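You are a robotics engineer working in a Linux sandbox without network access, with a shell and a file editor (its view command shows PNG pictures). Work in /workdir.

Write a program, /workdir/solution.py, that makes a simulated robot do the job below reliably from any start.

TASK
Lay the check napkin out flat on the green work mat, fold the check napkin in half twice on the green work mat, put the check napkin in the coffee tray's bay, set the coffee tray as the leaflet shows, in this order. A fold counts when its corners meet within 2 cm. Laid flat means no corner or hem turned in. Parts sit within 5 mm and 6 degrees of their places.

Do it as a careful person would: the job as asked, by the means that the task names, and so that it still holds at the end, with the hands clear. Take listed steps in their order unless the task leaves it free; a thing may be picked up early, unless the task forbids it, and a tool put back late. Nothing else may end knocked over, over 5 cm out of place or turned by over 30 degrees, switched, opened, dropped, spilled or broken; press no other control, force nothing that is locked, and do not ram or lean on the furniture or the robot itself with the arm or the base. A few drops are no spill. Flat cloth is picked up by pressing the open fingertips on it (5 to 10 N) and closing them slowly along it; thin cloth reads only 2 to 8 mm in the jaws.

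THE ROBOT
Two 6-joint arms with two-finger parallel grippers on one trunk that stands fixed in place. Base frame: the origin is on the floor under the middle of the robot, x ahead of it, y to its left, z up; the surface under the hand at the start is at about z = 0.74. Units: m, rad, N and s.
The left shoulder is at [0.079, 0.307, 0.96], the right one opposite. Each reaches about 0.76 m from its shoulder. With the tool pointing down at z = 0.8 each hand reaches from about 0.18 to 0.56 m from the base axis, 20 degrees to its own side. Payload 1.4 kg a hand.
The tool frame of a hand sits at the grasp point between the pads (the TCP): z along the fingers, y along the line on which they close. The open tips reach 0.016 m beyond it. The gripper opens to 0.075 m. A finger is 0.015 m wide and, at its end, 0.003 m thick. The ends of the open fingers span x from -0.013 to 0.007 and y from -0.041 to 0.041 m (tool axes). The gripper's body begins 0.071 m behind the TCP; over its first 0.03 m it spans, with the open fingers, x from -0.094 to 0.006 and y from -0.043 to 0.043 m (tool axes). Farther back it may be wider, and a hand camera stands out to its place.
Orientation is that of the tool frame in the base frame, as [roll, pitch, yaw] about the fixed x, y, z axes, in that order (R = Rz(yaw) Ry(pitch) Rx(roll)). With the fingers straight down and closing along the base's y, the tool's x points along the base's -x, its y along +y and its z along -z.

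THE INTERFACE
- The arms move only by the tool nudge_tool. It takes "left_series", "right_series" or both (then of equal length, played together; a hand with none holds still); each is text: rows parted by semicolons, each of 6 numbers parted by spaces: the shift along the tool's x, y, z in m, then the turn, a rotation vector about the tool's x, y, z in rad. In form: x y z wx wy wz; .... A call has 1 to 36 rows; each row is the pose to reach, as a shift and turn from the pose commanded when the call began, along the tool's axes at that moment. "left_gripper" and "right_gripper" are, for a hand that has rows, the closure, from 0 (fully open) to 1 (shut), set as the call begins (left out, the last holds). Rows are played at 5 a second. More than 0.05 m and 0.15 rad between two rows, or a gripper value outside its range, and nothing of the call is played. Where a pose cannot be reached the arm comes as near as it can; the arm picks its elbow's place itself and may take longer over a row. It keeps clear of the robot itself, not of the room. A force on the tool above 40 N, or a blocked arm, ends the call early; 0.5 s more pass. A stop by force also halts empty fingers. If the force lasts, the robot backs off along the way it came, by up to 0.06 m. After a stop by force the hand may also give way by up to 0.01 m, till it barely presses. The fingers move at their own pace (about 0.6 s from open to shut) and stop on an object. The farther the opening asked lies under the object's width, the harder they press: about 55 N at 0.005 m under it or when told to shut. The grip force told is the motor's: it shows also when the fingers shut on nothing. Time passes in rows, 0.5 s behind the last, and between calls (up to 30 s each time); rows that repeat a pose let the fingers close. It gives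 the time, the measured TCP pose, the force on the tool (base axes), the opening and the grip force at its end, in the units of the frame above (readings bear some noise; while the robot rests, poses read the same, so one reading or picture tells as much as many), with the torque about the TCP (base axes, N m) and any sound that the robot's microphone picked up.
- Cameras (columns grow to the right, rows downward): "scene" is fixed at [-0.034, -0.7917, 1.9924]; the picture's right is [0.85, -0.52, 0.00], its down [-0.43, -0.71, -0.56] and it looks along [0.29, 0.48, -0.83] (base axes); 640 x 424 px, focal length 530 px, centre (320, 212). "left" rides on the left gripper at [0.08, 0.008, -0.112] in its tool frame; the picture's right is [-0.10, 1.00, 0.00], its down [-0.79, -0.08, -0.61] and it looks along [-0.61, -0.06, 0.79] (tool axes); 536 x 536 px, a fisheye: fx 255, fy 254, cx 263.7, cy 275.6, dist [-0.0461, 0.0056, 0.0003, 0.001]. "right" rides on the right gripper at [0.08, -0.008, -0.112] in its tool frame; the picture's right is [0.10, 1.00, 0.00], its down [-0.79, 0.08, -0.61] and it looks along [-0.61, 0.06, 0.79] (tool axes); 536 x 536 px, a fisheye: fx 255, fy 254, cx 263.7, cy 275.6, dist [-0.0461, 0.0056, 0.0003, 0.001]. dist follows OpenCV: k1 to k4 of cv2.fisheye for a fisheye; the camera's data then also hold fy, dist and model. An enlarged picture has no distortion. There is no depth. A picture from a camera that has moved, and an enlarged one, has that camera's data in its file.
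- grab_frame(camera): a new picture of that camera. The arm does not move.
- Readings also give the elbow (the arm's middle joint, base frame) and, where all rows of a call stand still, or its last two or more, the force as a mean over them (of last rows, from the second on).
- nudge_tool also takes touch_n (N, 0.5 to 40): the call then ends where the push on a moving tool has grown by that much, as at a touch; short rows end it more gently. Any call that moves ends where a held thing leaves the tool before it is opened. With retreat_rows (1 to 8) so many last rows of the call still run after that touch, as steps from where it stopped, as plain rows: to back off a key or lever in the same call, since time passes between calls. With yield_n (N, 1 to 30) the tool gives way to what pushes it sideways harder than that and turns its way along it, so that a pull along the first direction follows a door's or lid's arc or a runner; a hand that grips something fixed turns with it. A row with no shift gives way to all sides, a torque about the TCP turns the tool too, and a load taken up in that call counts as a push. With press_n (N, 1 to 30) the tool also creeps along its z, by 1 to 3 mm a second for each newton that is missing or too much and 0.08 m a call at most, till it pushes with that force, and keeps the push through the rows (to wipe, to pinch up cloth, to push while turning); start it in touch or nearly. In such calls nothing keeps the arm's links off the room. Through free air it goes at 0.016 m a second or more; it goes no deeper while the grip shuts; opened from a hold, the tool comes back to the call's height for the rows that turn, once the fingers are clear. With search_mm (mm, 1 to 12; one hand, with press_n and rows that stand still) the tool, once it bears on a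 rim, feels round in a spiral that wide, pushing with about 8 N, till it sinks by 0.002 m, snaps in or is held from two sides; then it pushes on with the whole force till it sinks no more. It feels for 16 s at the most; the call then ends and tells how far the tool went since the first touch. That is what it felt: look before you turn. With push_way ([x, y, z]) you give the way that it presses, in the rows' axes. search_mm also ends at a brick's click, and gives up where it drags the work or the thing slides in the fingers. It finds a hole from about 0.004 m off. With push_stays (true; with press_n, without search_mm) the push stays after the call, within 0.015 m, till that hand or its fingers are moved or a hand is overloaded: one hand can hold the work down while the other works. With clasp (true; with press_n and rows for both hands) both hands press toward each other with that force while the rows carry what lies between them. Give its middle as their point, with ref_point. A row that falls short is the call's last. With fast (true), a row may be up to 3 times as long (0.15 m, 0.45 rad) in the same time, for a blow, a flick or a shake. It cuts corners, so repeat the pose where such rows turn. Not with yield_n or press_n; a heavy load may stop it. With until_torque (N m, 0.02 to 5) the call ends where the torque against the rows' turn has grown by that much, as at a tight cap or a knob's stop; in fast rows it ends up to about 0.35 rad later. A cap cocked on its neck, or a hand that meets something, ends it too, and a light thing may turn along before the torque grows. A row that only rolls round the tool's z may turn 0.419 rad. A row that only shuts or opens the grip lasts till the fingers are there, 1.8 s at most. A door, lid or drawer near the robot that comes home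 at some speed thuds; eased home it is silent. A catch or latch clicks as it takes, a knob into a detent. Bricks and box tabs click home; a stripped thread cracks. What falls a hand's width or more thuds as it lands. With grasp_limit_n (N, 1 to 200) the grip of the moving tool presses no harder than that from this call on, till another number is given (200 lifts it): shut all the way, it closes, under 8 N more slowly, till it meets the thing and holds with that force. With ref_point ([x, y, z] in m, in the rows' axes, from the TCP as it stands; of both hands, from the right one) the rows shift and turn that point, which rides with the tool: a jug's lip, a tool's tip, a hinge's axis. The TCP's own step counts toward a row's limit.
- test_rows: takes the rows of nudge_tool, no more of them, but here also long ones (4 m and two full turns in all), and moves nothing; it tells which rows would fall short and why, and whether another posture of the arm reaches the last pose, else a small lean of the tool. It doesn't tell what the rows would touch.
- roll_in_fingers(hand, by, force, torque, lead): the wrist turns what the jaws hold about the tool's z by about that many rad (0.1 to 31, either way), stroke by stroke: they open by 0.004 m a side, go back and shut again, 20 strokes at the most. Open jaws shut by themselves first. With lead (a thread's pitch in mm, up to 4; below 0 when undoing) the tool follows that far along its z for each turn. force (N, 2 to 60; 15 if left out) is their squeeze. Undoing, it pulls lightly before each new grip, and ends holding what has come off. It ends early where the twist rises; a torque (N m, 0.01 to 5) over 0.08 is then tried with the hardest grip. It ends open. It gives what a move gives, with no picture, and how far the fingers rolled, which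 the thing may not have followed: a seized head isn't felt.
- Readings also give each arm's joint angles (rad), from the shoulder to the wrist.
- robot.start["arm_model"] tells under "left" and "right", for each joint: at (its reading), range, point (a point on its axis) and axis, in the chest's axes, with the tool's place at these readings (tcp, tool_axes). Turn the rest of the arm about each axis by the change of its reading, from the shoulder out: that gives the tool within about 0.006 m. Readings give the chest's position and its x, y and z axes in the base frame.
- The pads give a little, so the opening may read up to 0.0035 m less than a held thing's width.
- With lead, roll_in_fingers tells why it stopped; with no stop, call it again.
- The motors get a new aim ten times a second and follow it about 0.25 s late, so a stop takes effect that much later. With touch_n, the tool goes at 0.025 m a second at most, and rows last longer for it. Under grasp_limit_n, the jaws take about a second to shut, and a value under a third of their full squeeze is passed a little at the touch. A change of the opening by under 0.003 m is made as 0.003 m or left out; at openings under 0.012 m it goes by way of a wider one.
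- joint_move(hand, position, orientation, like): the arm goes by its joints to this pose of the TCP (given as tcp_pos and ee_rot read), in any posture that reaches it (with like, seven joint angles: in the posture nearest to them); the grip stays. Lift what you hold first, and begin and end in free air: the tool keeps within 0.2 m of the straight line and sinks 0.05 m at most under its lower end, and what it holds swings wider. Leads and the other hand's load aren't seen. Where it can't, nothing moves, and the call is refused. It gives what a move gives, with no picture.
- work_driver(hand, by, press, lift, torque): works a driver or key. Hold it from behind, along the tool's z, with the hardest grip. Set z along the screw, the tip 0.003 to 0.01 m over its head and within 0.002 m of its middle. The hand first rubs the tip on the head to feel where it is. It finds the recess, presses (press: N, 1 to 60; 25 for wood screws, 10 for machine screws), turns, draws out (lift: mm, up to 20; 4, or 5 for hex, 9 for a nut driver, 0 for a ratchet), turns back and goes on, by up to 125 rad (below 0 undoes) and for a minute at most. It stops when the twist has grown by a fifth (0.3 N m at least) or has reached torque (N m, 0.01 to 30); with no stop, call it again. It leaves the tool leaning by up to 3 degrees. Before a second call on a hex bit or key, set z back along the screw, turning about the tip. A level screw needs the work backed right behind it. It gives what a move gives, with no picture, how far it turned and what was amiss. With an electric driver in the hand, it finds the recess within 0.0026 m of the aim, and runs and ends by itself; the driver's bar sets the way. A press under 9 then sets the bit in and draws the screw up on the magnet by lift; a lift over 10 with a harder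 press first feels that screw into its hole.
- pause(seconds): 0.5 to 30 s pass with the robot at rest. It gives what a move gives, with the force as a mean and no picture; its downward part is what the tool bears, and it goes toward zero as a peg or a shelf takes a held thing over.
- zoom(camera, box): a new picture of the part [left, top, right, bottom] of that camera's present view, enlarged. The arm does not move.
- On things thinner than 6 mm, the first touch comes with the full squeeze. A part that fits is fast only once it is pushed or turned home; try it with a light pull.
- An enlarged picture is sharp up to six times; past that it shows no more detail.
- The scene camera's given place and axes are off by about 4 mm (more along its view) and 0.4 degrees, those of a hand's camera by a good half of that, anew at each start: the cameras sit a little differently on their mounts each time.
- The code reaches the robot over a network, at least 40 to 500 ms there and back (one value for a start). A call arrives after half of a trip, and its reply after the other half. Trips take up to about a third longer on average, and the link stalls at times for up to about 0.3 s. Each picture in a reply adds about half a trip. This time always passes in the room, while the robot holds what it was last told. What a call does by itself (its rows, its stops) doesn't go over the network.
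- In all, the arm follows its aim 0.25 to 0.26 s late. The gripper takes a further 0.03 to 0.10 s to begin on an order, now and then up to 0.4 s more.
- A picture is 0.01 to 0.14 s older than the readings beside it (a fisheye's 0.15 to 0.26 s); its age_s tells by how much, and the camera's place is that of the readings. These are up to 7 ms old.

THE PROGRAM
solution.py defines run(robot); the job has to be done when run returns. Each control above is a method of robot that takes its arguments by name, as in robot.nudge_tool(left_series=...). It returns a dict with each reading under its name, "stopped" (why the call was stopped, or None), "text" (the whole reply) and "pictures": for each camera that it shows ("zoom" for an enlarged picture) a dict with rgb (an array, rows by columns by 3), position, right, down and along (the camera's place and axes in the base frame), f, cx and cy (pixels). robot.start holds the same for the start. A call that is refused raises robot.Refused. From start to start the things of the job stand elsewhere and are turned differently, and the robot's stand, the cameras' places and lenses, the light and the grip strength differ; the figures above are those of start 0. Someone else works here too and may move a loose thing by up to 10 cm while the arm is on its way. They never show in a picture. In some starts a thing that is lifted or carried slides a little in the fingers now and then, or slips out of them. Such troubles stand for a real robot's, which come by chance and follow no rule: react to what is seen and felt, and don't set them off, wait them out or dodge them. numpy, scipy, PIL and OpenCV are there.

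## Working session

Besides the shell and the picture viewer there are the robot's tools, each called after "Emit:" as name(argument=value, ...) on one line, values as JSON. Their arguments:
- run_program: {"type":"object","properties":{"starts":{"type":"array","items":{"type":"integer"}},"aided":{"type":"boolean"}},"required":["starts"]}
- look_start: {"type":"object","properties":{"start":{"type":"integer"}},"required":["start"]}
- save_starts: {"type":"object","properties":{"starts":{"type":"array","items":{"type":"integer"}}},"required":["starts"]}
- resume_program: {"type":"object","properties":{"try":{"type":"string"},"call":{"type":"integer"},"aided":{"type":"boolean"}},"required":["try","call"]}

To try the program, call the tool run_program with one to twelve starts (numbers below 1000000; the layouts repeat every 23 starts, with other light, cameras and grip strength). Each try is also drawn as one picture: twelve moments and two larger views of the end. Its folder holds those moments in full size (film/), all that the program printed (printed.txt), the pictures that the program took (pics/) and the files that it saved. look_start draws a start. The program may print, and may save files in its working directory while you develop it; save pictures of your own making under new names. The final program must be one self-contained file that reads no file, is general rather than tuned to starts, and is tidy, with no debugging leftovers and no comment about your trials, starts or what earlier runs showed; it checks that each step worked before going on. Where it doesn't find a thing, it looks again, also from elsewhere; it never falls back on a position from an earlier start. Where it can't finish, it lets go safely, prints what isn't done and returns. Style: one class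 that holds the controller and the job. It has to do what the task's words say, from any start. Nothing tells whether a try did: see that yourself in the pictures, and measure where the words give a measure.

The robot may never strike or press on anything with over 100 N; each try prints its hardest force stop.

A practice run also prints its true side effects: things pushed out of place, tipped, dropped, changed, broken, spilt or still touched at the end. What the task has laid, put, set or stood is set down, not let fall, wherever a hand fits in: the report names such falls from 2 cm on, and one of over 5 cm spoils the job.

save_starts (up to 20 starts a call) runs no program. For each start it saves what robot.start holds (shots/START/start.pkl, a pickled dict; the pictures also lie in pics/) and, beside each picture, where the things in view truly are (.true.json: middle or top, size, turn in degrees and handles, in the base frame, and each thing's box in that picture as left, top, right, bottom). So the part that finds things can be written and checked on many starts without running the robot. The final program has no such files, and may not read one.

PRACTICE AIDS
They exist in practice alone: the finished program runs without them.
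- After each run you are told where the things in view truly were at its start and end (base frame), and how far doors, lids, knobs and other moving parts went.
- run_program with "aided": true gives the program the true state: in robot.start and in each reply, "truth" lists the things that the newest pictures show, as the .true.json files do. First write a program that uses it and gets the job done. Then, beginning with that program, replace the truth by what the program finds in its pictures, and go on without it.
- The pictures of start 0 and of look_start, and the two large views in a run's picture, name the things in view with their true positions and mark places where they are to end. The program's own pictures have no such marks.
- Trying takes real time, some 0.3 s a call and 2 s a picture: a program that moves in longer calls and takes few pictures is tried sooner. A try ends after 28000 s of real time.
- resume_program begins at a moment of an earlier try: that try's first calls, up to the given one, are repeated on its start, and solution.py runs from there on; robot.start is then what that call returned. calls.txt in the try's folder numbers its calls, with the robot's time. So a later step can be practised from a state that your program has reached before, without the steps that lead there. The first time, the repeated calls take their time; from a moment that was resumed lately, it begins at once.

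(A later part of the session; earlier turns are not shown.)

```bash
cd /workdir && cat src/k_motion.py
```

```text
class Trouble(Exception):
    """A step did not work."""


class CoffeeJob:
    """Controls the two arms and does the job."""

    def __init__(self, robot):
        self.robot = robot
        self.reply = robot.start
        self.arms = {hand: self.make_arm(hand) for hand in HANDS}
        self.mounts = {hand: self.mount(hand, robot.start["pictures"][hand]) for hand in HANDS}
        self.goal = {}
        self.sightings = []     # of the cork insert; the calibration rests on them
        self.trays = []         # each pose in which the coffee tray was seen, the present one last
        self.tray_moved = True
        self.stations = {}      # the poses that it is slid to
        self.mat_edge = None
        self.crockery = None
        self.work = None        # the middle of the napkin's near hem, when it lies flat
        self.fold_at = None     # and of its first fold
        self.napkin_at = None
        self.tried = []         # where the napkin couldn't be taken hold of
        self.last_step = None   # toward laying it flat
        self.widest = 0         # the largest share of it that has lain open
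        self.in_vain = 0        # how often it was laid by a hem since
        self.pulls = 0          # how often it was drawn out to be square
        self.folds = None       # none till it has lain flat
        self.closed_corner = 0  # the heading of the corner in which its folds meet
        self.stowed = False     # whether it has been drawn toward the bay
        self.done = 0           # how many of the leaflet's steps
        for hand in HANDS:
            self.take_reading_as_goal(hand)

    # ------------------------------------------------------------ moving

    def make_arm(self, hand):
        model, chest = self.reply["arm_model"][hand], np.array(self.reply["chest position"])
        limits = np.array(model["range"])[JOINTS]
        arm = {"at": np.array(model["at"])[JOINTS], "axis": unit(np.array(model["axis"])[JOINTS]),
               "point": np.array(model["point"])[JOINTS] + chest, "tcp": model["tcp"] + chest,
               "axes": Rotation.from_matrix(np.transpose(model["tool_axes"])).as_matrix(),
               "low": limits[:, 0] + [0.1, 0.1, 0.45, 0.1, 0.1, 0.06],
               "high": limits[:, 1] - [0.1, 0.1, 0.1, 0.07, 0.1, 0.06], "error": np.zeros(12)}
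        return {**arm, "home": inverse(arm, [0.35, 0.3 * SIDE[hand], 0.9], pointing(0))[0]}

    def shoulder(self, hand):
        return self.arms[hand]["point"][0, :2]

    def reading(self, hand):
        """Joint angles, TCP and tool axes as the motors tell them."""
        return (np.array(self.reply[f"{hand}_joint angles"])[JOINTS],
                np.array(self.reply[f"{hand}_tcp_pos"]),
                Rotation.from_euler("xyz", self.reply[f"{hand}_ee_rot"]).as_matrix())

    def corrected(self, hand, reading, error):
        joints, tcp, axes = reading
        model_tcp, model_axes = forward(self.arms[hand], joints[None])[:2]
        tip, true_axes, _ = true_pose(self.arms[hand], joints[None], error)
        return tip[0] + tcp - model_tcp[0], true_axes[0] @ model_axes[0].T @ axes

    def pose(self, hand):
        return self.corrected(hand, self.reading(hand), self.arms[hand]["error"])

    def width(self, hand):
        return self.reply[f"{hand}_grip_width"]

    def take_reading_as_goal(self, hand):
        joints, tcp, axes = self.reading(hand)
        self.arms[hand].update(joints=joints, sent=joints, aim=(tcp, axes), lag=np.zeros(6), pressing=False)
        self.goal[hand] = self.pose(hand)

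    def move(self, paths, pace=0.045, hold=0, opening=None, push=None, **options):
        """Lead hands through poses, in step with each other. Paths maps a hand to one pose or to
        a list; opening maps a hand to its jaws' width; push to a force with which it presses
        on arriving, or all the way if it presses already."""
        paths = {h: path if isinstance(path, list) else [path] for h, path in paths.items()}
        rows = {hand: [self.goal[hand]] for hand in paths}
        for targets in zip(*paths.values()):
            legs = [(rows[hand][-1], target) for hand, target in zip(paths, targets)]
            turns = [rotation_vector(start[1].T @ end[1]) for start, end in legs]
            count = int(np.ceil(max(1, *(length(end[0] - start[0]) / pace for start, end in legs),
                                    *(length(turn) / 0.13 for turn in turns))))
            for hand, (start, end), turn in zip(paths, legs, turns):
                rows[hand] += [(start[0] + share * (end[0] - start[0]), start[1] @ rotation(share * turn))
                               for share in np.arange(1, count + 1) / count]
        plans = {hand: leaning_inverse(self.arms[hand], *map(np.array, zip(*rows[hand][1:])))
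                 for hand in paths}
        if not all(reached.all() for _, reached in plans.values()):
            raise Trouble("a pose is out of reach")
        series = {}
        for hand, (joints, _) in plans.items():
            arm, series[hand] = self.arms[hand], []
            for row in joints:
                arm["lag"] = np.clip(arm["lag"] + row - arm["joints"], -FRICTION_LAG, FRICTION_LAG)
                arm["joints"] = row
                series[hand].append(row + arm["lag"])
            if push and hand in push:
                bends = true_pose(arm, joints, arm["error"])[2][..., :3] @ push[hand] / STIFFNESS
                if arm["pressing"]:
                    series[hand] = list(series[hand] + bends)
                else:
                    series[hand] += [series[hand][-1] + share * bends[-1] for share in (0.5, 1.0)]
            arm["pressing"] = bool(push) and hand in push
            self.goal[hand] = rows[hand][-1]
        count = max(map(len, series.values())) + hold
        self.play({hand: joints + joints[-1:] * (count - len(joints))
                   for hand, joints in series.items()}, opening, **options)

    def play(self, series, opening=None, slips=False, **options):
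        """Send rows of joint angles as tool poses, within the limits of a row and of a call."""
        knots = {h: np.array([self.arms[h]["sent"], *rows]) for h, rows in series.items()}
        needs = []
        for hand, joints in knots.items():
            tcp, axes = forward(self.arms[hand], joints)[:2]
            needs += [length(np.diff(tcp, axis=0)) / 0.047,
                      length(rotation_vector(axes[:-1].transpose(0, 2, 1) @ axes[1:])) / 0.142]
        counts = np.maximum(np.ceil(np.max(needs, 0)), 1).astype(int)
        fine = {hand: np.vstack([np.linspace(a, b, n + 1)[1:] for a, b, n in zip(q, q[1:], counts)])
                for hand, q in knots.items()}
        for hand, width in (opening or {}).items():
            options[f"{hand}_gripper"] = float(np.clip(1 - width / JAW, 0, 1))
        for first in range(0, counts.sum(), 36):
            for hand, joints in fine.items():
                arm, joints = self.arms[hand], joints[first:first + 36]
                tcp, axes = forward(arm, joints)[:2]
                start, frame = arm["aim"]
                rows = np.c_[(tcp - start) @ frame, rotation_vector(frame.T @ axes)]
                options[f"{hand}_series"] = ";".join(" ".join(f"{v:.6f}" for v in row) for row in rows)
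                arm.update(sent=joints[-1], aim=(tcp[-1], axes[-1]))
            self.reply = self.robot.nudge_tool(**options)
            if self.reply["stopped"] or (counts.sum() > 1 and any("out of reach" in key for key in self.reply)):
                for hand in series:
                    self.take_reading_as_goal(hand)
                if slips and "left the tool" in (self.reply["stopped"] or ""):
                    self.pr("SLIP")
                    return self.play({hand: [joints[-1]] for hand, joints in fine.items()})
                raise Trouble(self.reply["stopped"] or "an arm fell short")

    def jaws(self, opening, rows=1, **options):
        self.play({hand: [self.arms[hand]["sent"]] * rows for hand in opening}, opening, **options)

    def settle(self, hands, within=0.002, tries=3):
        """Work against the joints' friction till the fingertips stand over their goals."""
        for _ in range(tries):
            series = {}
            for hand in hands:
                arm, (tip, axes) = self.arms[hand], self.pose(hand)
                want, want_axes, jacobian = (x[0] for x in true_pose(arm, arm["joints"][None], arm["error"]))
                if length((want - tip) * [1, 1, 0.4]) > within:
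                    miss = np.linalg.solve(jacobian.T, np.r_[want - tip, rotation_vector(want_axes @ axes.T)])
                    trail = (arm["sent"] - arm["joints"] + miss) * np.sign(miss)
                    lag = np.sign(miss) * np.clip(trail, 0.7 * FRICTION_LAG, 3 * FRICTION_LAG)
                    arm["lag"] = np.where(np.abs(miss) > 0.002, lag, arm["sent"] - arm["joints"])
                    series[hand] = [arm["joints"] + arm["lag"]]
            if not series:
                return
            self.play(series)

    def raised(self, hand, z=CLEAR):
        tip, axes = self.goal[hand]
        return at_height(tip, max(tip[2], z)), axes

    def travel(self, targets, height=CLEAR, **options):
        """Go up, across and down to poses."""
        self.move({hand: [self.raised(hand, height), (at_height(tip, max(tip[2], height)), axes), (tip, axes)]
                   for hand, (tip, axes) in targets.items()}, **options)

    def parked(self, hand):
        return at_height(self.shoulder(hand) + 0.24 * way(35 * SIDE[hand]), 0.97), pointing(20 * SIDE[hand], 10)

    def stance(self, hand, place, headings, heights=(TABLE, CLEAR), lean_cost=0.7, most_lean=45):
        """The cheapest (heading, lean) in which the hand reaches a place at these heights, or None.
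        Headings holds (heading, cost) pairs."""
        bearing = heading_of(place[:2] - self.shoulder(hand))
        options = sorted((cost + lean_cost * lean + 0.1 * abs(wrap(heading - bearing)), wrap(heading), lean)
                         for heading, cost in headings if abs(wrap(heading - bearing)) < 108
                         for lean in range(0, most_lean + 1, 5))
        if not options:
            return None
        axes = np.array([pointing(heading, lean) for _, heading, lean in options])
        good = (place[0] + axes[:, 0] @ BULK[:, :3].T - BULK[:, 3]).min(1) > TRUNK
        axes = axes @ rotation([0, 0.09, 0])        # pressing bends the wrist
        for z in heights:
            good &= inverse(self.arms[hand], np.tile(at_height(place, z), (len(axes), 1)), axes)[1]
        return options[good.argmax()][1:] if good.any() else None

    def room(self, poses, spare=0.0):
        """How far the arms in these poses stay from the crockery and, less a spare, from each other."""
        balls = []
        for hand, (tip, axes) in poses.items():
            joints = leaning_inverse(self.arms[hand], tip[None], axes[None])[0]
            tip, axes, _ = true_pose(self.arms[hand], joints, self.arms[hand]["error"])
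            elbow, wrist = forward(self.arms[hand], joints)[2][0, 2:4]
            balls.append(np.r_[np.c_[tip + BULK[:, :3] @ axes[0].T, BULK[:, 3]],
                               np.c_[np.linspace(elbow, wrist, 6), np.full(6, 0.045)]])
        every = np.vstack(balls)
        beyond = np.c_[np.abs(unplaced(self.crockery, every)) - CROCKERY_HALF + 0.02, every[:, 2] - TABLE - 0.082]
        gaps = [length(np.maximum(beyond, 0)) - every[:, 3]]
        gaps += [length(a[:, None, :3] - b[:, :3]) - a[:, None, 3] - b[:, 3] - spare for a, b in permutations(balls, 2)]
        return min(gap.min() for gap in gaps)

    def attempt(self, action, *arguments, **options):
        """Whether an action goes through."""
        try:
            action(*arguments, **options)
        except (Trouble, self.robot.Refused) as trouble:
            self.pr("FAILED", trouble)
            return False
        return True

    def persist(self, action, *arguments, tries=3, **options):
        """Repeat an action till it goes through; after each failure, open the jaws and withdraw."""
        for _ in range(tries - 1):
            if self.attempt(action, *arguments, **options):
                return
            self.let_loose()
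            self.withdraw()
        action(*arguments, **options)

    def let_loose(self):
        """Open the jaws a little, so that they hold nothing and push nothing aside."""
        self.attempt(self.jaws, {hand: self.width(hand) + 0.01 for hand in HANDS})

    def restate_aim(self, hand):
        """A call that ended early has left the motors' aim unknown, so give it outright."""
        arm = self.arms[hand]
        tcp, axes = arm["aim"]
        self.reply = self.robot.joint_move(hand=hand, position=list(tcp), like=list(np.insert(arm["sent"], 2, 0)),
                                           orientation=list(Rotation.from_matrix(axes).as_euler("xyz")))

    def withdraw(self):
        """Take the hands to their parking poses."""
        for hand in HANDS + HANDS[:1]:
            self.attempt(self.travel, {hand: self.parked(hand)})
        for hand in HANDS:
            self.attempt(self.restate_aim, hand)

    # ------------------------------------------------------------ looking

    def look(self, camera):
        """A new view, taken at rest; a hand camera's place is corrected by the calibration."""
        for _ in range(4):
            picture = self.robot.grab_frame(camera=camera)["pictures"][camera]
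            view = {**picture, "camera": camera,
                    "axes": np.array([picture[axis] for axis in ("right", "down", "along")])}
            if camera == "scene":
                return view
            view.update(reading=self.reading(camera), opening=self.width(camera), mount=self.mount(camera, picture))
            if length(view["mount"][0] - self.mounts[camera][0]) < 0.001:
                break
            self.reply = self.robot.pause(seconds=0.5)
        return self.calibrated(view)

    def mount(self, hand, picture):
        """Where a hand's camera sits, from the fingertips and in the tool's axes."""
        _, tcp, axes = self.reading(hand)
        return ((picture["position"] - tcp) @ axes - [0, 0, TIP],
                np.array([picture[axis] for axis in ("right", "down", "along")]) @ axes)

    def calibrated(self, view):
        hand = view["camera"]
        if hand == "scene":
            return view
        error = self.arms[hand]["error"]
        tip, axes = self.corrected(hand, view["reading"], error)
        return {**view, "hand": (tip, axes), "position": tip + axes @ (view["mount"][0] + error[9:]),
                "axes": view["mount"][1] @ axes.T}

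    def viewpoint(self, hand, place, z=1.03, back=0.10, turn=0.0):
        """A pose from which the hand's camera sees a place clear of the fingers."""
        offset = place[:2] - self.shoulder(hand)
        reach = np.clip(length(offset) - back, 0.2, 0.42)
        lean = 20 + 60 * max(0, length(offset) - back - reach)
        return (at_height(self.shoulder(hand) + reach * unit(offset), z),
                pointing(heading_of(offset) + turn, min(lean, 45)))

    @property
    def tray(self):
        return self.trays[-1]

    def cork_middle(self):
        return placed(self.tray, [np.mean(CORK_SPAN[:2]), 0])

    def rough_trays(self, view, guess, known):
        """Poses from which to fit the coffee tray: where it is thought to be, then where its cork
        is found. Each comes with the view to use and the share of the outline that must fit."""
        if guess is None:
            area = (0.65, -0.2), (0.2, 0.35), np.arange(-48, 49, 4)
        else:
            area = placed(guess, [np.mean(CORK_SPAN[:2]), 0]), (0.13, 0.13), guess[2] + np.arange(-32, 33, 4)
            if known:
                yield guess, view, 0.7
        trials = [view] if known else [shifted(view, np.r_[np.radians(tilt) * view["axes"][0], 0, 0, 0],
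                                               view["hand"][0]) for tilt in (-8, -4, 0, 4, 8)]
        (score, tray), trial = max(((search_cork(t, *area), t) for t in trials), key=lambda found: found[0][0])
        if score > 0.25:
            yield tray, trial, 0.35 if score > 0.65 else 0.55

    def sight_tray(self, view, guess=None):
        """Find the cork insert in a view and add that to the calibration. Tells whether it was found."""
        camera = view["camera"]
        known = camera == "scene" or any(seen["camera"] == camera for seen in self.sightings)
        for tray, trial, needed in self.rough_trays(view, self.tray if guess is None and self.trays else guess, known):
            if camera == "scene":
                pivot, frame = at_height(tray, CORK_TOP), np.eye(3)
                leeway, noise = [0.002, 0.002, 0.1, 0.03, 0.03, 0.001], [1, 1, 0.008, 0.01, 0.01, 1]
            else:
                frame = trial["axes"].T @ view["mount"][1]
                pivot = trial["position"] - frame @ view["mount"][0]
                leeway, noise = [0.03 if known else 0.1] * 2 + [0.1, 0.03, 0.03, 0.015], [0.006] * 3 + [0.0012] * 3
            change, covariance, share, miss = fit_cork(trial, tray, pivot, np.array(leeway), self.set_parts(tray))
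            if share > needed and miss < 0.42:
                break
        else:
            return False
        if not self.trays or (known and (length(tray[:2] - self.tray[:2]) > 0.035
                                         or abs(tray[2] - self.tray[2]) > 8)):
            self.tray_moved = True
        if self.tray_moved:
            self.trays.append(tray)
            self.tray_moved = False
        back = about_z(tray[2]).T
        spreads, directions = np.linalg.eigh(4 * covariance + np.diag(np.square(noise)))
        self.sightings.append({
            "camera": camera, "reading": view.get("reading", (pivot, frame)), "tray": len(self.trays) - 1,
            "place": back @ (pivot + change[3:] - at_height(tray, 0.0)),
            "axes": back @ rotation(change[:3]) @ frame,
            "weight": (directions / np.sqrt(np.abs(spreads))).T})
        self.calibrate()
        return True

    def calibrate(self):
        """Fit both arms' errors and the coffee tray's poses to the sightings."""
        def misses(state):
            errors, out = dict(zip(HANDS, state[:24].reshape(2, 12))), []
            for arm, error in zip(self.arms.values(), errors.values()):
                at_home = np.diff(forward(arm, arm["home"] + [0 * error[:6], error[:6]])[0], axis=0)[0]
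                out.append((error + np.r_[np.zeros(6), at_home, 0, 0, 0]) / ARM_SPREAD)
            for seen in self.sightings:
                tray, camera = state[24:].reshape(-1, 3)[seen["tray"]], seen["camera"]
                place, axes = seen["reading"][-2:]
                if camera != "scene":
                    place, axes = self.corrected(camera, seen["reading"], errors[camera])
                    place = place + axes @ errors[camera][9:]
                turn = about_z(tray[2])
                out.append(seen["weight"] @ np.r_[rotation_vector(turn @ seen["axes"] @ axes.T),
                                                  turn @ seen["place"] + at_height(tray, 0.0) - place])
            return np.concatenate(out)

        start = np.concatenate([self.arms[hand]["error"] for hand in HANDS] + self.trays)
        scale = np.r_[ARM_SPREAD, ARM_SPREAD, [0.01, 0.01, 2] * len(self.trays)]
        state = least_squares(misses, start, loss="soft_l1", f_scale=2, x_scale=scale, max_nfev=6).x
        self.trays = list(state[24:].reshape(-1, 3))
        for hand, error in zip(HANDS, state[:24].reshape(2, 12)):
            self.arms[hand]["error"] = error

    def survey(self):
        """Find the coffee tray, the mat and the crockery tray, and calibrate both hands."""
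        self.travel({hand: self.parked(hand) for hand in HANDS}, opening=dict.fromkeys(HANDS, JAW))
        views = [self.look("scene")]
        self.sight_tray(views[0])
        for hand, other in (("right", "left"), ("left", "right")):
            for attempt, (z, back, turn) in enumerate(((1.03, 0.14, 15), (0.98, 0.06, -15), (1.06, 0.18, 0),
                                                       (0.98, 0.02, 0), (1.06, 0.24, -25))):
                place = self.cork_middle() if self.trays else np.array([0.65, -0.4 + 0.1 * attempt])
                self.travel({hand: self.viewpoint(hand, place, z, back, turn), other: self.parked(other)}, hold=1)
                views.append(self.look(hand))
                self.sight_tray(views[-1])
                if sum(seen["camera"] == hand for seen in self.sightings) == 2:
                    break
            else:
                raise Trouble(f"the {hand} hand's camera doesn't find the coffee tray")
        for place in ((0.42, 0.25), (0.42, 0.45), (0.5, 0.1)):
            self.travel({"left": self.viewpoint("left", np.array(place))}, hold=1)
            views.append(self.look("left"))
            self.mat_edge, self.crockery, score = survey_mat([self.calibrated(view) for view in views], self.tray)
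            self.pr('MAT',self.mat_edge,self.crockery,score)
            if score > 0.5:
                return
        raise Trouble("the crockery tray isn't found")

    # ------------------------------------------------------------ sliding the coffee tray

    def find_tray(self, hand, guess=None):
        for z, back, turn in ((0.96, 0.12, 0), (1.04, 0.16, 20), (1.04, 0.08, -20)):
            cork = placed(self.tray if guess is None else guess, [np.mean(CORK_SPAN[:2]), 0])
            self.travel({hand: self.viewpoint(hand, cork, z, back, turn)}, hold=1)
            if self.sight_tray(self.look(hand), guess) or self.sight_tray(self.look("scene"), guess):
                return
        raise Trouble("the coffee tray isn't found")

    def rim_grip(self, poses):
        """A place on the bay's rim and the tool's axes, both in the tray's frame, by which the
        right hand can lead the tray through these poses."""
        grips = [((x, side * RIM[1]), 0) for x in (-0.06, -0.11, -0.16) for side in (-1, 1)]
        grips.insert(0 if np.ptp([pose[2] for pose in poses]) > 45 < max(pose[2] for pose in poses) else len(grips), ((-RIM[0], 0.0), -90))
        for lean in (0, 10, 20, 30):
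            for place, turn in grips:
                tips = [at_height(placed(pose, place), z) for pose in poses for z in (TABLE + 0.008, CLEAR)]
                axes = [pointing(pose[2] + turn, lean) for pose in poses for _ in range(2)]
                if min(tip[0] for tip in tips) > 0.2 and inverse(self.arms["right"], tips, axes)[1].all():
                    return np.array(place), pointing(turn, lean)
        raise Trouble("the coffee tray's rim is out of reach")

    def route_to(self, target):
        """Poses of the coffee tray on a way that keeps it clear of what stands farther back. It
        makes a quarter turn on the right, about the end of its bay."""
        if abs(target[2] - self.tray[2]) > 45 < max(target[2], self.tray[2]):
            stops = [[max(target, self.tray, key=lambda pose: pose[2])[0], -0.31, 90]]
        else:
            nearer = min(self.tray[0], target[0])
            stops = [[nearer, *self.tray[1:]], [nearer, *target[1:]]]
        ends = [np.r_[placed(np.array(pose), [-RIM[0], 0]), pose[2]] for pose in (self.tray, *stops, target)]
        steps = np.vstack([np.linspace(a, b, 7)[1:] for a, b in zip(ends, ends[1:])
                           if length((b - a) * [1, 1, 0.002]) > 0.005])
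        return [np.r_[placed(end, [RIM[0], 0]), end[2]] for end in steps]

    def slide_tray(self, station, within=0.02):
        """Slide the coffee tray over the table by its rim to one of its stations."""
        hand, target = "right", self.stations[station]
        for _ in range(5):
            if length(self.tray[:2] - target[:2]) < within and abs(self.tray[2] - target[2]) < 8:
                return
            route = self.route_to(target)
            place, axes = self.rim_grip([self.tray] + route)

            def on_rim(pose, z=TABLE + 0.0095):
                return at_height(placed(pose, place), z), about_z(pose[2]) @ axes

            self.travel({hand: on_rim(self.tray, TABLE + 0.07), "left": self.parked("left")},
                        opening={hand: 0.028}, hold=1)
            planned = self.tray
            if not self.sight_tray(self.look(hand)):
                self.find_tray(hand)
                self.travel({hand: on_rim(self.tray, TABLE + 0.07)})
            if length(self.tray[:2] - planned[:2]) > 0.02:
                continue
            self.move({hand: [on_rim(self.tray, TABLE + 0.04), on_rim(self.tray)]}, pace=0.02)
            self.settle([hand], within=0.003, tries=2)
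            self.jaws({hand: 0}, grasp_limit_n=200)
            if 0.003 < self.width(hand) < 0.012:
                self.move({hand: [on_rim(pose) for pose in route]}, pace=0.025)
                guess = target
            else:
                guess = self.tray
            self.jaws({hand: 0.022})
            self.tray_moved = True
            self.find_tray(hand, guess)
        raise Trouble("the coffee tray doesn't go where it should")
```

```bash
cd /workdir && cat src/d_napkin.py
```

```text
# ---------------------------------------------------------------- finding the napkin

def disc(radius):
    size = 2 * int(round(radius / CELL)) + 1
    return cv2.getStructuringElement(cv2.MORPH_ELLIPSE, (size, size))


def grown(mask, radius):
    """The mask grown by a radius, or shrunk where that is negative."""
    change = cv2.dilate if radius > 0 else cv2.erode
    return change(mask.astype(np.uint8), disc(abs(radius))) > 0


def blurred(image, sigma):
    return cv2.GaussianBlur(image.astype(np.float32), (0, 0), sigma / CELL)


def unhidden(view, points):
    """Which points lie in the picture and clear of the camera's own gripper."""
    pixels = project(view, points)
    free = ((pixels > 0) & (pixels < np.array(view["rgb"].shape[1::-1]) - 1)).all(-1)
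    if "hand" in view:
        tip, axes = view["hand"]
        eye = (view["position"] - tip) @ axes
        rays = (points - view["position"]) @ axes
        x, y, _ = np.moveaxis(eye + rays * (-eye[2] / np.maximum(rays[..., 2:], 1e-3)), -1, 0)
        beside = np.abs(y) - view["opening"] / 2
        past = 0.009 - x
        free &= (past < 0) | (beside > 0.006 + 0.7 * past) | ((beside < -0.004 - 0.1 * past) & (past < 0.1))
    return free


def trimmed(rgb, rough):
    """A rough mask of the cloth, filled in and cut back to where the light falls to half."""
    rough = binary_fill_holes(grown(grown(rough, 0.004), -0.004))
    halfway = sum(change(rgb[..., 0], disc(0.008)) for change in (cv2.erode, cv2.dilate)) / 2
    return blurred(binary_fill_holes(grown(rough, -0.004) | (rough & (rgb[..., 0] > halfway))), 0.002) > 0.5


def cloth_mask(rgb, free):
    """The largest patch of red and white check on the green mat."""
    green = free & (greenness(rgb) > 0.06)
    if green.sum() < 500:
        return np.zeros_like(free)
    red, blue = (tint - np.median(tint[green]) for tint in tints(rgb))
    light = free * rgb[..., 0] / np.median(rgb[green, 0])
    spots = (red - blurred(np.clip(red, 0.25, 1), 0.008) > 0.1) & (red > 0.5) & (red + 2 * blue > 0.4)
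    spots = grown(grown(spots & (light > 0.55), -0.002), 0.002)
    white = (light > 1.35) | (free & (rgb[..., 0] > 245))
    rough = grown(spots, 0.026) & (red > 0.12) & (white | ((light > 0.5) & (red > 0.3)))
    count, labels = cv2.connectedComponents(grown(grown(rough, -0.004), 0.004).astype(np.uint8))
    votes = np.bincount(labels[spots], minlength=count + 1)[1:]
    if votes.max() < 40:
        return np.zeros_like(free)
    return trimmed(rgb, rough & grown(labels == 1 + votes.argmax(), 0.008))


def within(pose, half, places):
    """Which places lie in a rectangle of these half sides."""
    return (np.abs(unplaced(pose, places)) < half).all(-1)


def weave_of(rgb, mask, places):
    """A complex field: its angle is four times the weave's heading, its size tells how plain
    the check is there (near one where the cloth lies flat)."""
    weight = blurred(mask, 0.016) + 1e-3
    red = tints(rgb)[0]
    red = mask * (red - blurred(mask * red, 0.016) / weight)
    headings = np.arange(0, 180, 7.5)
    phases = [2 * np.pi / CHECK * places @ way(heading) for heading in headings]
    waves = np.array([np.hypot(blurred(red * np.cos(p), 0.016), blurred(red * np.sin(p), 0.016)) for p in phases])
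    pairs = waves[:12] * waves[12:]
    field = np.tensordot(np.exp(4j * np.radians(headings[:12])), pairs, 1)
    return field / (0.55 * blurred(red ** 2, 0.016) * weight + 1e-6)


def read_napkin(view, middle, off_limits, half=0.29):
    """What a view shows of the napkin round a place, or None. Off_limits lists rectangles."""
    places = grid(middle, half, CELL)
    rgb = from_above(view, places, TABLE + 0.002)
    free = unhidden(view, at_height(places, TABLE))
    for pose, sides in off_limits:
        free &= ~within(pose, sides, places)
    return described(places, rgb, free, cloth_mask(rgb, free) & free)


def read_bay(view, tray):
    """What a view shows of the napkin within the rim of the dark bay, or None."""
    middle = placed(tray, [BAY, 0])
    places = grid(middle, 0.19, CELL)
    rgb = from_above(view, places, BAY_FLOOR + 0.006)
    free = within(np.r_[middle, tray[2]], BAY_HALF, places) & unhidden(view, at_height(places, BAY_FLOOR))
    cork = np.percentile(rgb[within(np.r_[placed(tray, [0.04, 0]), tray[2]], (0.015, 0.1), places), 0], 70)
    light, red = free & (rgb[..., 0] > 0.5 * cork), tints(rgb)[0]
    spots = grown(grown(light & (red - blurred(red, 0.008) > 0.1) & (red > 0.3), -0.002), 0.002)
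    return described(places, rgb, free, trimmed(rgb, light & grown(spots, 0.026)))


def described(places, rgb, free, mask):
    """The maps and measures of the cloth in a mask, or None where there is hardly any."""
    contours = cv2.findContours(mask.astype(np.uint8), cv2.RETR_EXTERNAL, cv2.CHAIN_APPROX_NONE)[0]
    if mask.sum() * CELL ** 2 < 0.003:
        return None
    cells = max(contours, key=len)[:, 0, ::-1]
    free[[0, -1]] = free[:, [0, -1]] = False
    return {"places": places, "rgb": rgb, "free": free, "mask": mask, "outline": places[tuple(cells.T)],
            "cut": grown(~free, 0.004)[tuple(cells.T)], "middle": places[mask].mean(0),
            "area": mask.sum() * (CELL / NAPKIN) ** 2, "weave": weave_of(rgb, mask, places),
            "depth": cv2.distanceTransform(mask.astype(np.uint8), cv2.DIST_L2, 5) * CELL - CELL / 2}


def looked_up(napkin, name, places):
    """The values of one of the napkin's maps at places."""
    cells = np.rint((places - napkin["places"][0, 0]) / CELL).astype(int)
    return napkin[name][tuple(np.moveaxis(np.clip(cells, 0, len(napkin["mask"]) - 1), -1, 0))]


def pinchable(napkin, places, heading):
    """At which places both fingertips of a hand with this heading come down on the cloth."""
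    feet = placed(np.r_[0, 0, heading], list(product((-0.006, 0.01), (-PINCH / 2, PINCH / 2))))
    return looked_up(napkin, "depth", places[:, None] + feet).min(1) > 0.005


def weave_heading(napkin):
    """The heading of the napkin's threads that lies nearest to zero."""
    return np.degrees(np.angle(napkin["weave"][napkin["mask"]].mean())) / 4


def best_turn(napkin):
    """The turn after which the two neatest opposite hems lie at the sides, and the worst one near."""
    heading = weave_heading(napkin)
    band = np.array(list(product(np.linspace(0.12, 0.16, 9), np.linspace(-0.16, 0.16, 33))))
    neat = {}
    for side in (0, 90, 180, 270):
        places = placed(np.r_[napkin["middle"], heading + side], band)
        plain = (looked_up(napkin, "weave", places) * np.exp(-4j * np.radians(heading))).real
        neat[side] = np.mean(looked_up(napkin, "mask", places) * (0.5 + np.minimum(plain, 0.5)))
    merits = {turn: neat[(90 - turn) % 360] + neat[(270 - turn) % 360] + 0.3 * (neat[-turn % 360] - neat[(180 - turn) % 360])
              for turn in (0, 90, -90) if abs(turn - heading) < 110}
    return max(merits, key=merits.get) - heading


def turn_to_hem(napkin, again):
    """The turn that brings the best hem to the far side. Again tells that the one there was just used."""
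    options = [(0, 0)]
    for worth, ((start, _), (end, _)) in hems_of(napkin):
        angle = wrap(90 - heading_of(end - start))
        if abs(angle) < 135 and length(end - start) > 0.205:
            there = abs(angle) < 50
            options.append((500 * worth - 0.12 * abs(angle) - (25 * again if there else 8), 0 if there else angle))
    return max(options)[1]


def tips_of(napkin):
    """The outline's outer vertices, anticlockwise."""
    hull = cv2.convexHull(napkin["outline"].astype(np.float32))
    return cv2.approxPolyDP(hull, 0.007, True)[:, 0].astype(float)


def hems_of(napkin):
    """Stretches of the outline along which the cloth lies flat with its weave running that way.
    Gives the worth of each and, near its two ends, a place to pinch and the hem's heading there;
    the cloth lies to the left of that heading."""
    hems, outline = [], napkin["outline"]
    for start, end in permutations(tips_of(napkin), 2):
        span, along = length(end - start), unit(end - start)
        inward = along @ about_z(-90)[:2, :2]
        ahead, deep = (outline - start) @ along, (outline - start) @ inward
        if not 0.6 * NAPKIN < span < 1.15 * NAPKIN or deep.min() < -0.04:
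            continue
        run = np.arange(0, span, CELL)
        line = start + run[:, None] * along
        depths = np.arange(-0.042, 0.04, CELL / 2)
        inset = depths[looked_up(napkin, "mask", line[:, None] + depths[:, None] * inward).argmax(1)]
        edge = line + np.convolve(np.pad(inset, 10, "edge"), np.full(21, 1 / 21), "valid")[:, None] * inward
        headings = heading_of(np.gradient(edge, axis=0))
        weave = looked_up(napkin, "weave", edge + 0.02 * inward) * np.exp(-4j * np.radians(headings))
        fit = (weave / np.maximum(np.abs(weave), 0.6)).real - 0.04 * np.maximum(np.abs(wrap(headings - heading_of(along))) - 12, 0)
        # The sides that meet the hem tell where its corners are, even if these are turned in.
        first, last = (2 * outermost(ahead[deep < 0.045]) - outermost(ahead[deep < 0.09]) for outermost in (np.min, np.max))
        wanted = np.array([min(first, 0) + STUB, max(last, span) - STUB])
        ends = np.where((run > 0.02) & (run < span - 0.02), np.minimum(fit, 0.5) - 15 * np.abs(run - wanted[:, None]), -9).argmax(1)
        if fit[ends].min() > 0 and ends[1] - ends[0] > 0.16 / CELL:
            reach = run[ends[1]] - run[ends[0]] - np.abs(run[ends] - wanted).sum()
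            worth = reach * (min(fit[ends].min(), 0.6) + np.maximum(fit, 0).mean()) / 1.6
            hems.append((worth, [(edge[i] + 0.008 * inward, headings[i] + np.degrees(np.angle(weave[i])) / 4) for i in ends]))
    return sorted(hems, key=lambda hem: -hem[0])


def quadrangle(napkin):
    """The four corners (anticlockwise) where the outline's sides meet, how far the cloth falls
    short of each, and how far the outline strays from its sides."""
    outline = napkin["outline"]
    corners = cv2.boxPoints(cv2.minAreaRect(outline.astype(np.float32))).astype(float)
    corners = corners[np.argsort(heading_of(corners - corners.mean(0)))]
    for _ in range(2):
        sides = np.roll(corners, -1, 0) - corners
        normals = unit(sides) @ about_z(90)[:2, :2]
        offsets = outline[:, None] - corners
        off, run = (offsets * normals).sum(2), (offsets * unit(sides)).sum(2)
        inner = (run > 0.02) & (run < length(sides) - 0.02) & (np.abs(off).argmin(1)[:, None] == range(4))
        if inner.sum(0).min() < 8:
            return corners, np.ones(4), 1.0
        lines = np.array([cv2.fitLine(outline[own].astype(np.float32), cv2.DIST_L1, 0, 1e-4, 1e-4)[:, 0]
                          for own in inner.T], float)
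        normals = lines[:, :2] @ about_z(90)[:2, :2]
        levels = (normals * lines[:, 2:]).sum(1)
        corners = np.array([np.linalg.lstsq(normals[[i - 1, i]], levels[[i - 1, i]], rcond=None)[0] for i in range(4)])
    return corners, length(outline[:, None] - corners).min(0), np.abs(off[inner]).max()


def folds_in(napkin, slack):
    """How many even folds the napkin's outline shows, or None where it isn't neat. Layers that lie
    askew blunt the corners and make the outline too large."""
    corners, short, stray = quadrangle(napkin)
    sides = np.sort(length(corners - np.roll(corners, 1, 0)))
    if max(short.max(), stray) < 0.0105 and np.abs(sides - NAPKIN - 0.004).max() < 0.014 and napkin["area"] > 0.99:
        return 0
    for folds, parts in ((1, [2, 2, 1, 1]), (2, [2, 2, 2, 2])):
        excess = sides - (NAPKIN + 0.003) / np.array(parts)
        if short.max() + max(excess.max(), 0) < 0.0175 + slack and max(stray, -excess.min()) < 0.015 + slack:
            return folds
    return None


def skew_of(napkin):
    """How much longer the diagonal from the near right corner is than the other one."""
    corners = quadrangle(napkin)[0]
    first = (corners @ way(135)).argmax()
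    return length(corners[first - 1] - corners[first - 3]) - length(corners[first] - corners[first - 2])


def side_middles(napkin):
    corners = quadrangle(napkin)[0]
    return (corners + np.roll(corners, 1, 0)) / 2


def halving_thread(napkin, heading):
    """Both ends, the right one first, of the thread that halves the napkin and runs about this
    way. It is followed by the pattern, so that skew and wrinkles don't mislead."""
    places, mask = napkin["places"], napkin["mask"]
    red = tints(napkin["rgb"])[0]
    red = mask * (red - blurred(mask * red, 0.016) / (blurred(mask, 0.016) + 1e-3))
    rate = 2 * np.pi / CHECK
    across = max(way(heading + 90 + np.arange(-8, 8.1, 0.5)),
                 key=lambda direction: abs((red * np.exp(-1j * rate * places @ direction)).sum()))
    wave = red * np.exp(-1j * rate * places @ across)
    wave = (blurred(wave.real, 0.016) + 1j * blurred(wave.imag, 0.016)) / wave.sum()
    counted = {**napkin, "count": places @ across + np.angle(wave) / rate}
    outline = napkin["outline"]
    count = looked_up(counted, "count", outline)
    aside = (outline - napkin["middle"]) @ way(heading)
    ahead = (outline - napkin["middle"]) @ across
    half = np.mean([np.median(count[(np.abs(aside) < 0.09) & (side * ahead > 0)]) for side in (-1, 1)])
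    return [outline[(side * aside > 0) & (np.abs(count - half) < 0.008)].mean(0) for side in (-1, 1)]


def shift_between(before, after, place, reach=0.04):
    """How far the cloth round a place lies shifted in a later reading, and the share that fits."""
    def marks(napkin, places):
        red = tints(looked_up(napkin, "rgb", places))[0]
        mask = looked_up(napkin, "mask", places)
        return (mask * (1 + 0.25 * np.tanh((red - np.median(red[mask])) / 0.15)) if mask.any() else mask).astype(np.float32)

    small, large = grid(place, 0.19, CELL), grid(place, 0.19 + reach, CELL)
    old, new = marks(before, small), marks(after, large)
    old_free, new_free = (looked_up(n, "free", p).astype(np.float32) for n, p in ((before, small), (after, large)))
    weight = old_free * (0.06 + np.exp(-(length(small - place) / 0.07) ** 2)).astype(np.float32)
    squares, overlap, count = (cv2.matchTemplate(a * new_free, b * weight, cv2.TM_CCORR) for a, b in
                               ((new ** 2, 1), (new, old), (1, old ** 2)))
    shifts = grid((0, 0), reach, CELL)
    fit = 2 * overlap / (squares + count + 0.02 * (weight * old ** 2).sum() + 1e-6)
    merit = fit - length(shifts) ** 2 * 10
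    near = np.maximum(merit - merit.max() + 0.004, 0) * (length(shifts - shifts.reshape(-1, 2)[merit.argmax()]) < 0.005)
    return np.tensordot(near, shifts, 2) / near.sum(), fit.flat[merit.argmax()]
```

```bash
cd /workdir && sed -n 1,290p src/l_cloth.py
```

```text
    # ------------------------------------------------------------ handling the napkin

    def read_napkin(self, view, middle, half=0.29):
        off_limits = [(self.tray, TRAY_HALF + 0.008), (self.crockery, CROCKERY_HALF + 0.008)]
        return read_napkin(view, middle, off_limits, half)

    def find_napkin(self):
        """Look at the napkin from above, and from elsewhere till a view shows all of it."""
        work = self.work + [NAPKIN / 2, 0]
        place, best = self.napkin_at, None
        for hand, z, back, aside in (("right", 1.04, 0.12, 0), ("right", 1.08, 0.12, -0.15), ("left", 1.06, 0.12, 0.1),
                                     ("left", 1.08, 0.18, 0.25), ("right", 1.08, 0.18, -0.3)):
            place = place if best or place is self.napkin_at and not aside else work + [0, aside]
            self.travel({h: self.viewpoint(h, place, z, back) if h == hand else self.parked(h) for h in HANDS}, hold=1)
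            napkin = self.read_napkin(self.look(hand), place)
            if napkin and (not best or napkin["area"] > best["area"] or napkin["cut"].sum() < 8):
                best, place = napkin, napkin["middle"]
                if napkin["cut"].sum() < 8:
                    break
        if not best:
            raise Trouble("the napkin isn't found")
        self.napkin_at = best["middle"]
        return best

    def refined(self, hand, napkin, place):
        """A place on the napkin, corrected by a close look from the hand that hovers over it."""
        closer = self.read_napkin(self.look(hand), place, 0.25)
        ahead = -0.012 * self.goal[hand][1][:2, 0]
        shift, fit = shift_between(napkin, closer, place + ahead) if closer else (np.zeros(2), 0)
        self.pr("SHIFT", hand, shift, fit)
        if fit < 0.7 or length(shift) > 0.035:
            raise Trouble("the napkin has moved")
        return place + shift

    def holds_cloth(self, hand):
        return 0.0007 < self.width(hand) < 0.02

    def press_on_cloth(self, grips, shifts=None, opening=None):
        """Press the fingertips on the mat. The arms give a little toward their shoulders."""
        poses = {}
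        for hand, (place, *stance) in grips.items():
            place = place + 0.002 * unit(place - self.shoulder(hand)) + (shifts[hand] if shifts else 0)
            poses[hand] = standing(place, 0.002, *stance)
        self.move(poses, pace=0.015, opening=opening, push=dict.fromkeys(grips, -7 * UP), slips=True)

    def work_jaws(self, grips, start, end, outward):
        """Take the pressed jaws from one opening to another, while each hand moves so that only
        its outward fingertip slides."""
        for width in np.linspace(start, end, 5)[1:]:
            shifts = {hand: (width - start) / 2 * outward[hand] for hand in grips}
            self.press_on_cloth(grips, shifts, dict.fromkeys(grips, width) if end > start else None)
            if end < start:
                self.jaws(dict.fromkeys(grips, width), grasp_limit_n=30, slips=True)

    def hover(self, grips, opening):
        """Go over grips, which map a hand to (place, heading, lean[, tilt]), to look closely."""
        poses = {hand: standing(place, 0.085, *stance) for hand, (place, *stance) in grips.items()}
        self.travel({**{hand: self.parked(hand) for hand in HANDS}, **poses},
                    opening=dict.fromkeys(grips, opening), hold=1)

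    def come_down(self, grips):
        self.move({hand: standing(place, 0.022, *stance) for hand, (place, *stance) in grips.items()}, pace=0.03)
        self.settle(grips, within=0.002, tries=2)
        self.press_on_cloth(grips)

    def centre(self, hand, napkin, aim, grip):
        """Come down anew till a place on the napkin lies midway between the pressed fingertips."""
        place, *stance = grip
        for left in (2, 1, 0):
            tip, axes = self.pose(hand)
            miss = (self.refined(hand, napkin, aim) - tip[:2]) @ axes[:2, 1]
            self.pr("MISS", hand, (1000 * miss * axes[:2, 1]).round(1), self.reply[hand + "_moment"], self.width(hand))
            if abs(miss) < 0.002 or not left:
                return
            place = place + 0.8 * miss * axes[:2, 1]
            self.come_down({hand: (place, *stance)})

    def pinch(self, napkin, aims, outward=None, exact=False):
        """Pinch up the napkin at the grips over which the hands hover. With outward, only the
        fingertip on that side slides."""
        grips = {hand: (self.refined(hand, napkin, place), *stance) for hand, (place, *stance) in aims.items()}
        self.come_down(grips)
        for hand in grips if exact else ():
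            self.centre(hand, napkin, aims[hand][0], grips[hand])
        self.snap("press")
        if outward:
            self.work_jaws(grips, SCOOP, 0, outward)
        self.shut_on_cloth(grips)

    def shut_on_cloth(self, hands):
        """Shut the pressed jaws, gently at first, and ease them off the mat."""
        for limit in (30, 200):
            self.jaws(dict.fromkeys(hands, 0), grasp_limit_n=limit, slips=True)
        self.snap("shut")
        self.move({hand: self.raised(hand, self.goal[hand][0][2] + 0.01) for hand in hands}, pace=0.01, slips=True)
        self.pr("W", [self.width(hand) for hand in hands])
        if not all(map(self.holds_cloth, hands)):
            raise Trouble("a pinch came up empty")

    def scoop(self, napkin, edge, inward, heading):
        """Take all layers at an edge: one fingertip holds them down while the other, set on the
        mat beside them, pushes them up against it. Gives the place of the grip."""
        grips = {"right": (edge + (PLEAT - SCOOP / 2) * inward, heading, 0, 2.5 * inward @ way(heading + 90))}
        self.hover(grips, SCOOP)
        self.pinch(napkin, grips, {"right": -inward})
        return self.goal["right"][0][:2]

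    def let_go(self, opening=PINCH):
        self.jaws(dict.fromkeys(HANDS, opening))
        self.snap("open")
        self.move({hand: self.raised(hand) for hand in HANDS})

    def span(self):
        return length(self.pose("left")[0] - self.pose("right")[0])

    def held(self, grips, middle, z, span, along=90, lean=10):
        """Both hands' poses, with the line from the right to the left one turned to a heading."""
        turn = wrap(along - heading_of(grips["left"][0] - grips["right"][0]))
        poses = {}
        for hand, (_, heading, _) in grips.items():
            place = middle + SIDE[hand] * span / 2 * way(along)
            bearing = heading_of(place - self.shoulder(hand))
            heading = bearing + np.clip(wrap(heading - bearing) + turn, -103, 103)
            facing = -SIDE[hand] * way(along) @ way(heading)
            poses[hand] = at_height(place, TABLE + z), pointing(heading, lean + facing * np.clip(250 * (0.24 - span), 0, 25))
        return poses

    def lay(self, grips, start, end, drop, span, tilt, swing=None):
        """Lay what hangs by its drop from both hands, drawing it from one place to another. The
        fingertips tilt ahead, so that a hem can't roll under, or back, so that a fold lies even.
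        Where stubs hang beside the grips, the hands swing (back, inward) as these land."""
        run, back = length(end - start), unit(start - end)
        spare = max(run - drop - 0.02, 0)
        steps = [(run, drop + 0.015, 0), (run - 0.03 - 0.7 * spare, drop - 0.015 - 0.2 * spare, 0),
                 (0.058 + 0.5 * spare, 0.055, 0)]
        if swing:
            rear, slack = swing[0], np.clip(span - 0.178, 0, 2 * swing[1])
            steps += [(0.03, 0.042, 0), (0.008 - 0.3 * rear, 0.034, 0), (0.008 + 0.35 * rear, 0.02, 0.7 * slack),
                      (0.008 + 0.7 * rear, 0.008, slack), (0.008 + 0.7 * rear, 0.004, slack), (0, 0.004, 0)]
        else:
            steps += [(0.008 + 0.5 * spare, 0.02, 0), (0.004, 0.012, 0), (0, 0.006, 0)]
        tilted = rotation(np.radians(tilt) * np.cross(UP, np.r_[back, 0]))
        poses = [{hand: (tip, tilted @ axes if z < 0.06 else axes)
                  for hand, (tip, axes) in self.held(grips, end + short * back, z, span - slack).items()}
                 for short, z, slack in steps]
        self.move(poses[0], pace=0.035, hold=3)
        self.snap("high")
        for part, pace in ((poses[1:5], 0.028), (poses[5:], 0.009)) if swing else ((poses[1:], 0.028),):
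            self.move({hand: [pose[hand] for pose in part] for hand in HANDS}, pace=pace)
            self.snap("down")

    def grips_near(self, hand, napkin, tip, line):
        """Grips on a tip of the outline, as (cost, (place, heading, lean)). A pinch takes best
        where it closes along the weave with both fingertips on the cloth."""
        places = napkin["places"][napkin["mask"] & (length(napkin["places"] - tip) < 0.06)]
        places = places[np.argsort(length(places - tip))]
        weave = looked_up(napkin, "weave", places).mean()
        inward = unit(places.mean(0) - tip)
        options = [(tip + 0.02 * inward, heading_of(inward) + turn, cost)
                   for turn, cost in ((0, 50), (180, 55), (45, 75), (-45, 75), (90, 90), (-90, 90))]
        for heading in np.degrees(np.angle(weave)) / 4 + np.arange(0, 360, 90) if abs(weave) > 0.4 else ():
            fits = pinchable(napkin, places, heading)
            if fits.any() and length(places[fits.argmax()] - tip) < 0.048:
                options.append((places[fits.argmax()], heading, 12 * abs(np.sin(np.radians(heading - line)))))
        grips = []
        for place, heading, cost in sorted(options, key=lambda option: option[2]):
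            stance = len(grips) < 3 and self.stance(
                hand, place, [(heading + turn, abs(turn)) for turn in (0, 10, -10)], most_lean=40)
            for lean in (stance[1], stance[1] + 20) if stance else ():
                if lean <= 40:
                    grips.append((cost + 0.7 * lean, (place, stance[0], lean)))
        return grips

    def has_room(self, grips):
        """Whether the hands can take these grips and carry the napkin by them."""
        span = length(grips["left"][0] - grips["right"][0])
        poses = [{hand: standing(place, z, *stance) for hand, (place, *stance) in grips.items()} for z in (0, 0.11)]
        poses.append(self.held(grips, self.work + [0.15, 0], 0.33, span - PINCH))
        return span > 0.12 and all(self.room(pose, spare=0.025) > 0.008 for pose in poses)

    def hem_grips(self, napkin):
        """Grips that close along the best far hem near its two ends, or None."""
        plans = []
        for worth, ends in hems_of(napkin) if napkin["area"] > 0.37 else ():
            grips = {}
            for hand, (place, heading) in zip(HANDS, ends[::-1]):
                stance = self.stance(hand, place, [(heading - 90 + turn, abs(turn)) for turn in (0, 10, -10)])
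                if stance and abs(wrap(heading - 90)) < 65:
                    grips[hand] = place, *stance
            if len(grips) == 2 and length(ends[0][0] - ends[1][0]) > 0.205 and self.has_room(grips):
                middle = (ends[0][0] + ends[1][0]) / 2
                cost = sum(0.1 * abs(heading) + 0.2 * lean for _, heading, lean in grips.values())
                cost += sum(25 * (length(middle - place) < 0.07) for place in self.tried)
                plans.append((500 * worth - cost, len(plans), grips))
                self.pr("  hem", round(500 * worth), round(cost), [(g[0].round(3), round(g[1]), g[2]) for g in grips.values()])
        return max(plans)[2] if plans and max(plans)[0] > 0 else None

    def tip_grips(self, napkin):
        """Grips on both ends of the napkin's longest reach that the hands can get at."""
        pairs = [(length(left - right) - 0.1 * abs(unit(left - right)[0])
                  - sum(0.2 * (length((left + right) / 2 - place) < 0.03) for place in self.tried), left, right)
                 for left, right in permutations(tips_of(napkin), 2) if left[1] > right[1]]
        for _, left, right in sorted(pairs, key=lambda pair: -pair[0]):
            line = heading_of(left - right)
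            choices = product(self.grips_near("left", napkin, left, line), self.grips_near("right", napkin, right, line))
            for choice in sorted(choices, key=lambda choice: choice[0][0] + choice[1][0]):
                grips = dict(zip(HANDS, (grip for _, grip in choice)))
                if self.has_room(grips):
                    return grips
        raise Trouble("the napkin is out of reach")

    def hang(self, grips, z=0.345):
        """Lift the napkin and draw it taut between the hands. Gives their distance."""
        over = self.work + [0.15, 0]
        span = min(self.span() - 0.006, 0.29)
        self.travel(self.held(grips, over, z, span), height=TABLE + 0.15, pace=0.035)
        while span < 0.34 and span - self.span() < 0.006:
            span += 0.008 if span < 0.25 else 0.012
            self.move(self.held(grips, over, z, span))
        self.pr("SPAN", span, self.span())
        self.nap("hang")
        return self.span() - 0.003

    def spread_by_tips(self, napkin, grips):
        """Lift the heap by two tips and draw it out toward the robot."""
        self.hover(grips, PINCH)
        self.pinch(napkin, grips)
        span = self.hang(grips)
        self.lay(grips, self.work + [0.34, 0], self.work + [0.026, 0], 0.24 if span > 0.3 else 0.3, span, 30)
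        self.let_go()

    def spread_by_hem(self, napkin, grips):
        """Lift the napkin by a hem, lay it down with the same face up and stroke out the pinches."""
        left, right = (grips[hand][0] for hand in HANDS)
        self.hover(grips, PINCH)
        self.pinch(napkin, {"left": grips["left"]})
        tip, axes = self.goal["left"]
        self.move({"left": (at_height(tip[:2] + 0.015 * unit(right - left), TABLE + 0.04), axes)}, pace=0.015)
        self.pinch(napkin, {"right": grips["right"]})
        span = self.hang(grips)
        start, end = self.work - [0.05, 0], self.work + [0.31, 0]
        down = {}
        for hand in HANDS:
            place = end + SIDE[hand] * span / 2 * way(90)
            down[hand] = place, *(self.stance(hand, place, [(0, 0), (-10 * SIDE[hand], 10)], (TABLE, TABLE + 0.05)) or (0, 45))
        self.lay(grips, start, end, 0.32, span, max(lean for _, _, lean in down.values()) - 10,
                 swing=(0.02, 0.026))
        self.press_on_cloth(down)
        self.work_jaws(down, 0, PINCH + 0.002, {hand: SIDE[hand] * way(90) for hand in HANDS})
        self.snap("ironed")
        self.move({hand: self.raised(hand) for hand in HANDS})

    def spread_by_sides(self, napkin):
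        """Lift the napkin by both sides and lay it down double, the top half the longer. Both
        halves hang free and are drawn out, which undoes what is turned in at their hems."""
        line, grips = 90 + weave_heading(napkin), {}
        for hand in HANDS:
            places = napkin["middle"] + 0.025 * way(line + 90) + SIDE[hand] * np.arange(0, 0.2, CELL)[:, None] * way(line)
            heading = line + 90 + 90 * SIDE[hand]
            grips[hand] = places[np.flatnonzero(np.r_[True, pinchable(napkin, places[1:], heading)])[-1]], heading, 10
        if not self.has_room(grips):
            raise Trouble("the napkin's sides are out of reach")
        self.hover(grips, PINCH)
        self.pinch(napkin, grips)
        self.lay(grips, self.work + [0.3, 0], self.work, 0.215, self.hang(grips, 0.25), -25)
        self.let_go(0.02)

    def turn_napkin(self, napkin, angle):
        """Turn the napkin under two fingertips and slide it to the work place."""
        def fingertips(middle, radius, turned, z):
            return {hand: standing(middle + SIDE[hand] * radius * way(90 + turned), z, turned - 20 * SIDE[hand])
                    for hand in HANDS}

        start, end = napkin["middle"], self.work + [NAPKIN / 2, 0]
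        detour = np.array([min(end[0], self.mat_edge + 0.23), end[1]]) - (start + end) / 2
        angle = np.clip(1.12 * angle, -115, 115)        # the cloth falls behind
        radii = np.arange(0.09, 0.161, 0.005)
        depths = [looked_up(napkin, "depth", start + side * radii[:, None] * way(90 - angle / 2)) for side in (-1, 1)]
        radius = radii[np.minimum(*depths) > 0.025].max(initial=0.09)
        push = dict.fromkeys(HANDS, -7 * UP)
        self.travel(fingertips(start, radius, -angle / 2, 0.035), opening=dict.fromkeys(HANDS, 0))
        self.move(fingertips(start, radius, -angle / 2, 0.002), pace=0.012, push=push)
        path = [fingertips(start + share * (end - start) + np.sin(np.pi * share) * detour, radius,
                           (share - 0.5) * angle, 0.002) for share in np.linspace(0.125, 1, 8)]
        self.move({hand: [poses[hand] for poses in path] for hand in HANDS}, pace=0.018, push=push)
        self.move({hand: self.raised(hand) for hand in HANDS})

    def spread(self, napkin):
        """One step toward lying flat. A heap is drawn out by its tips and then by its best hem. What
```

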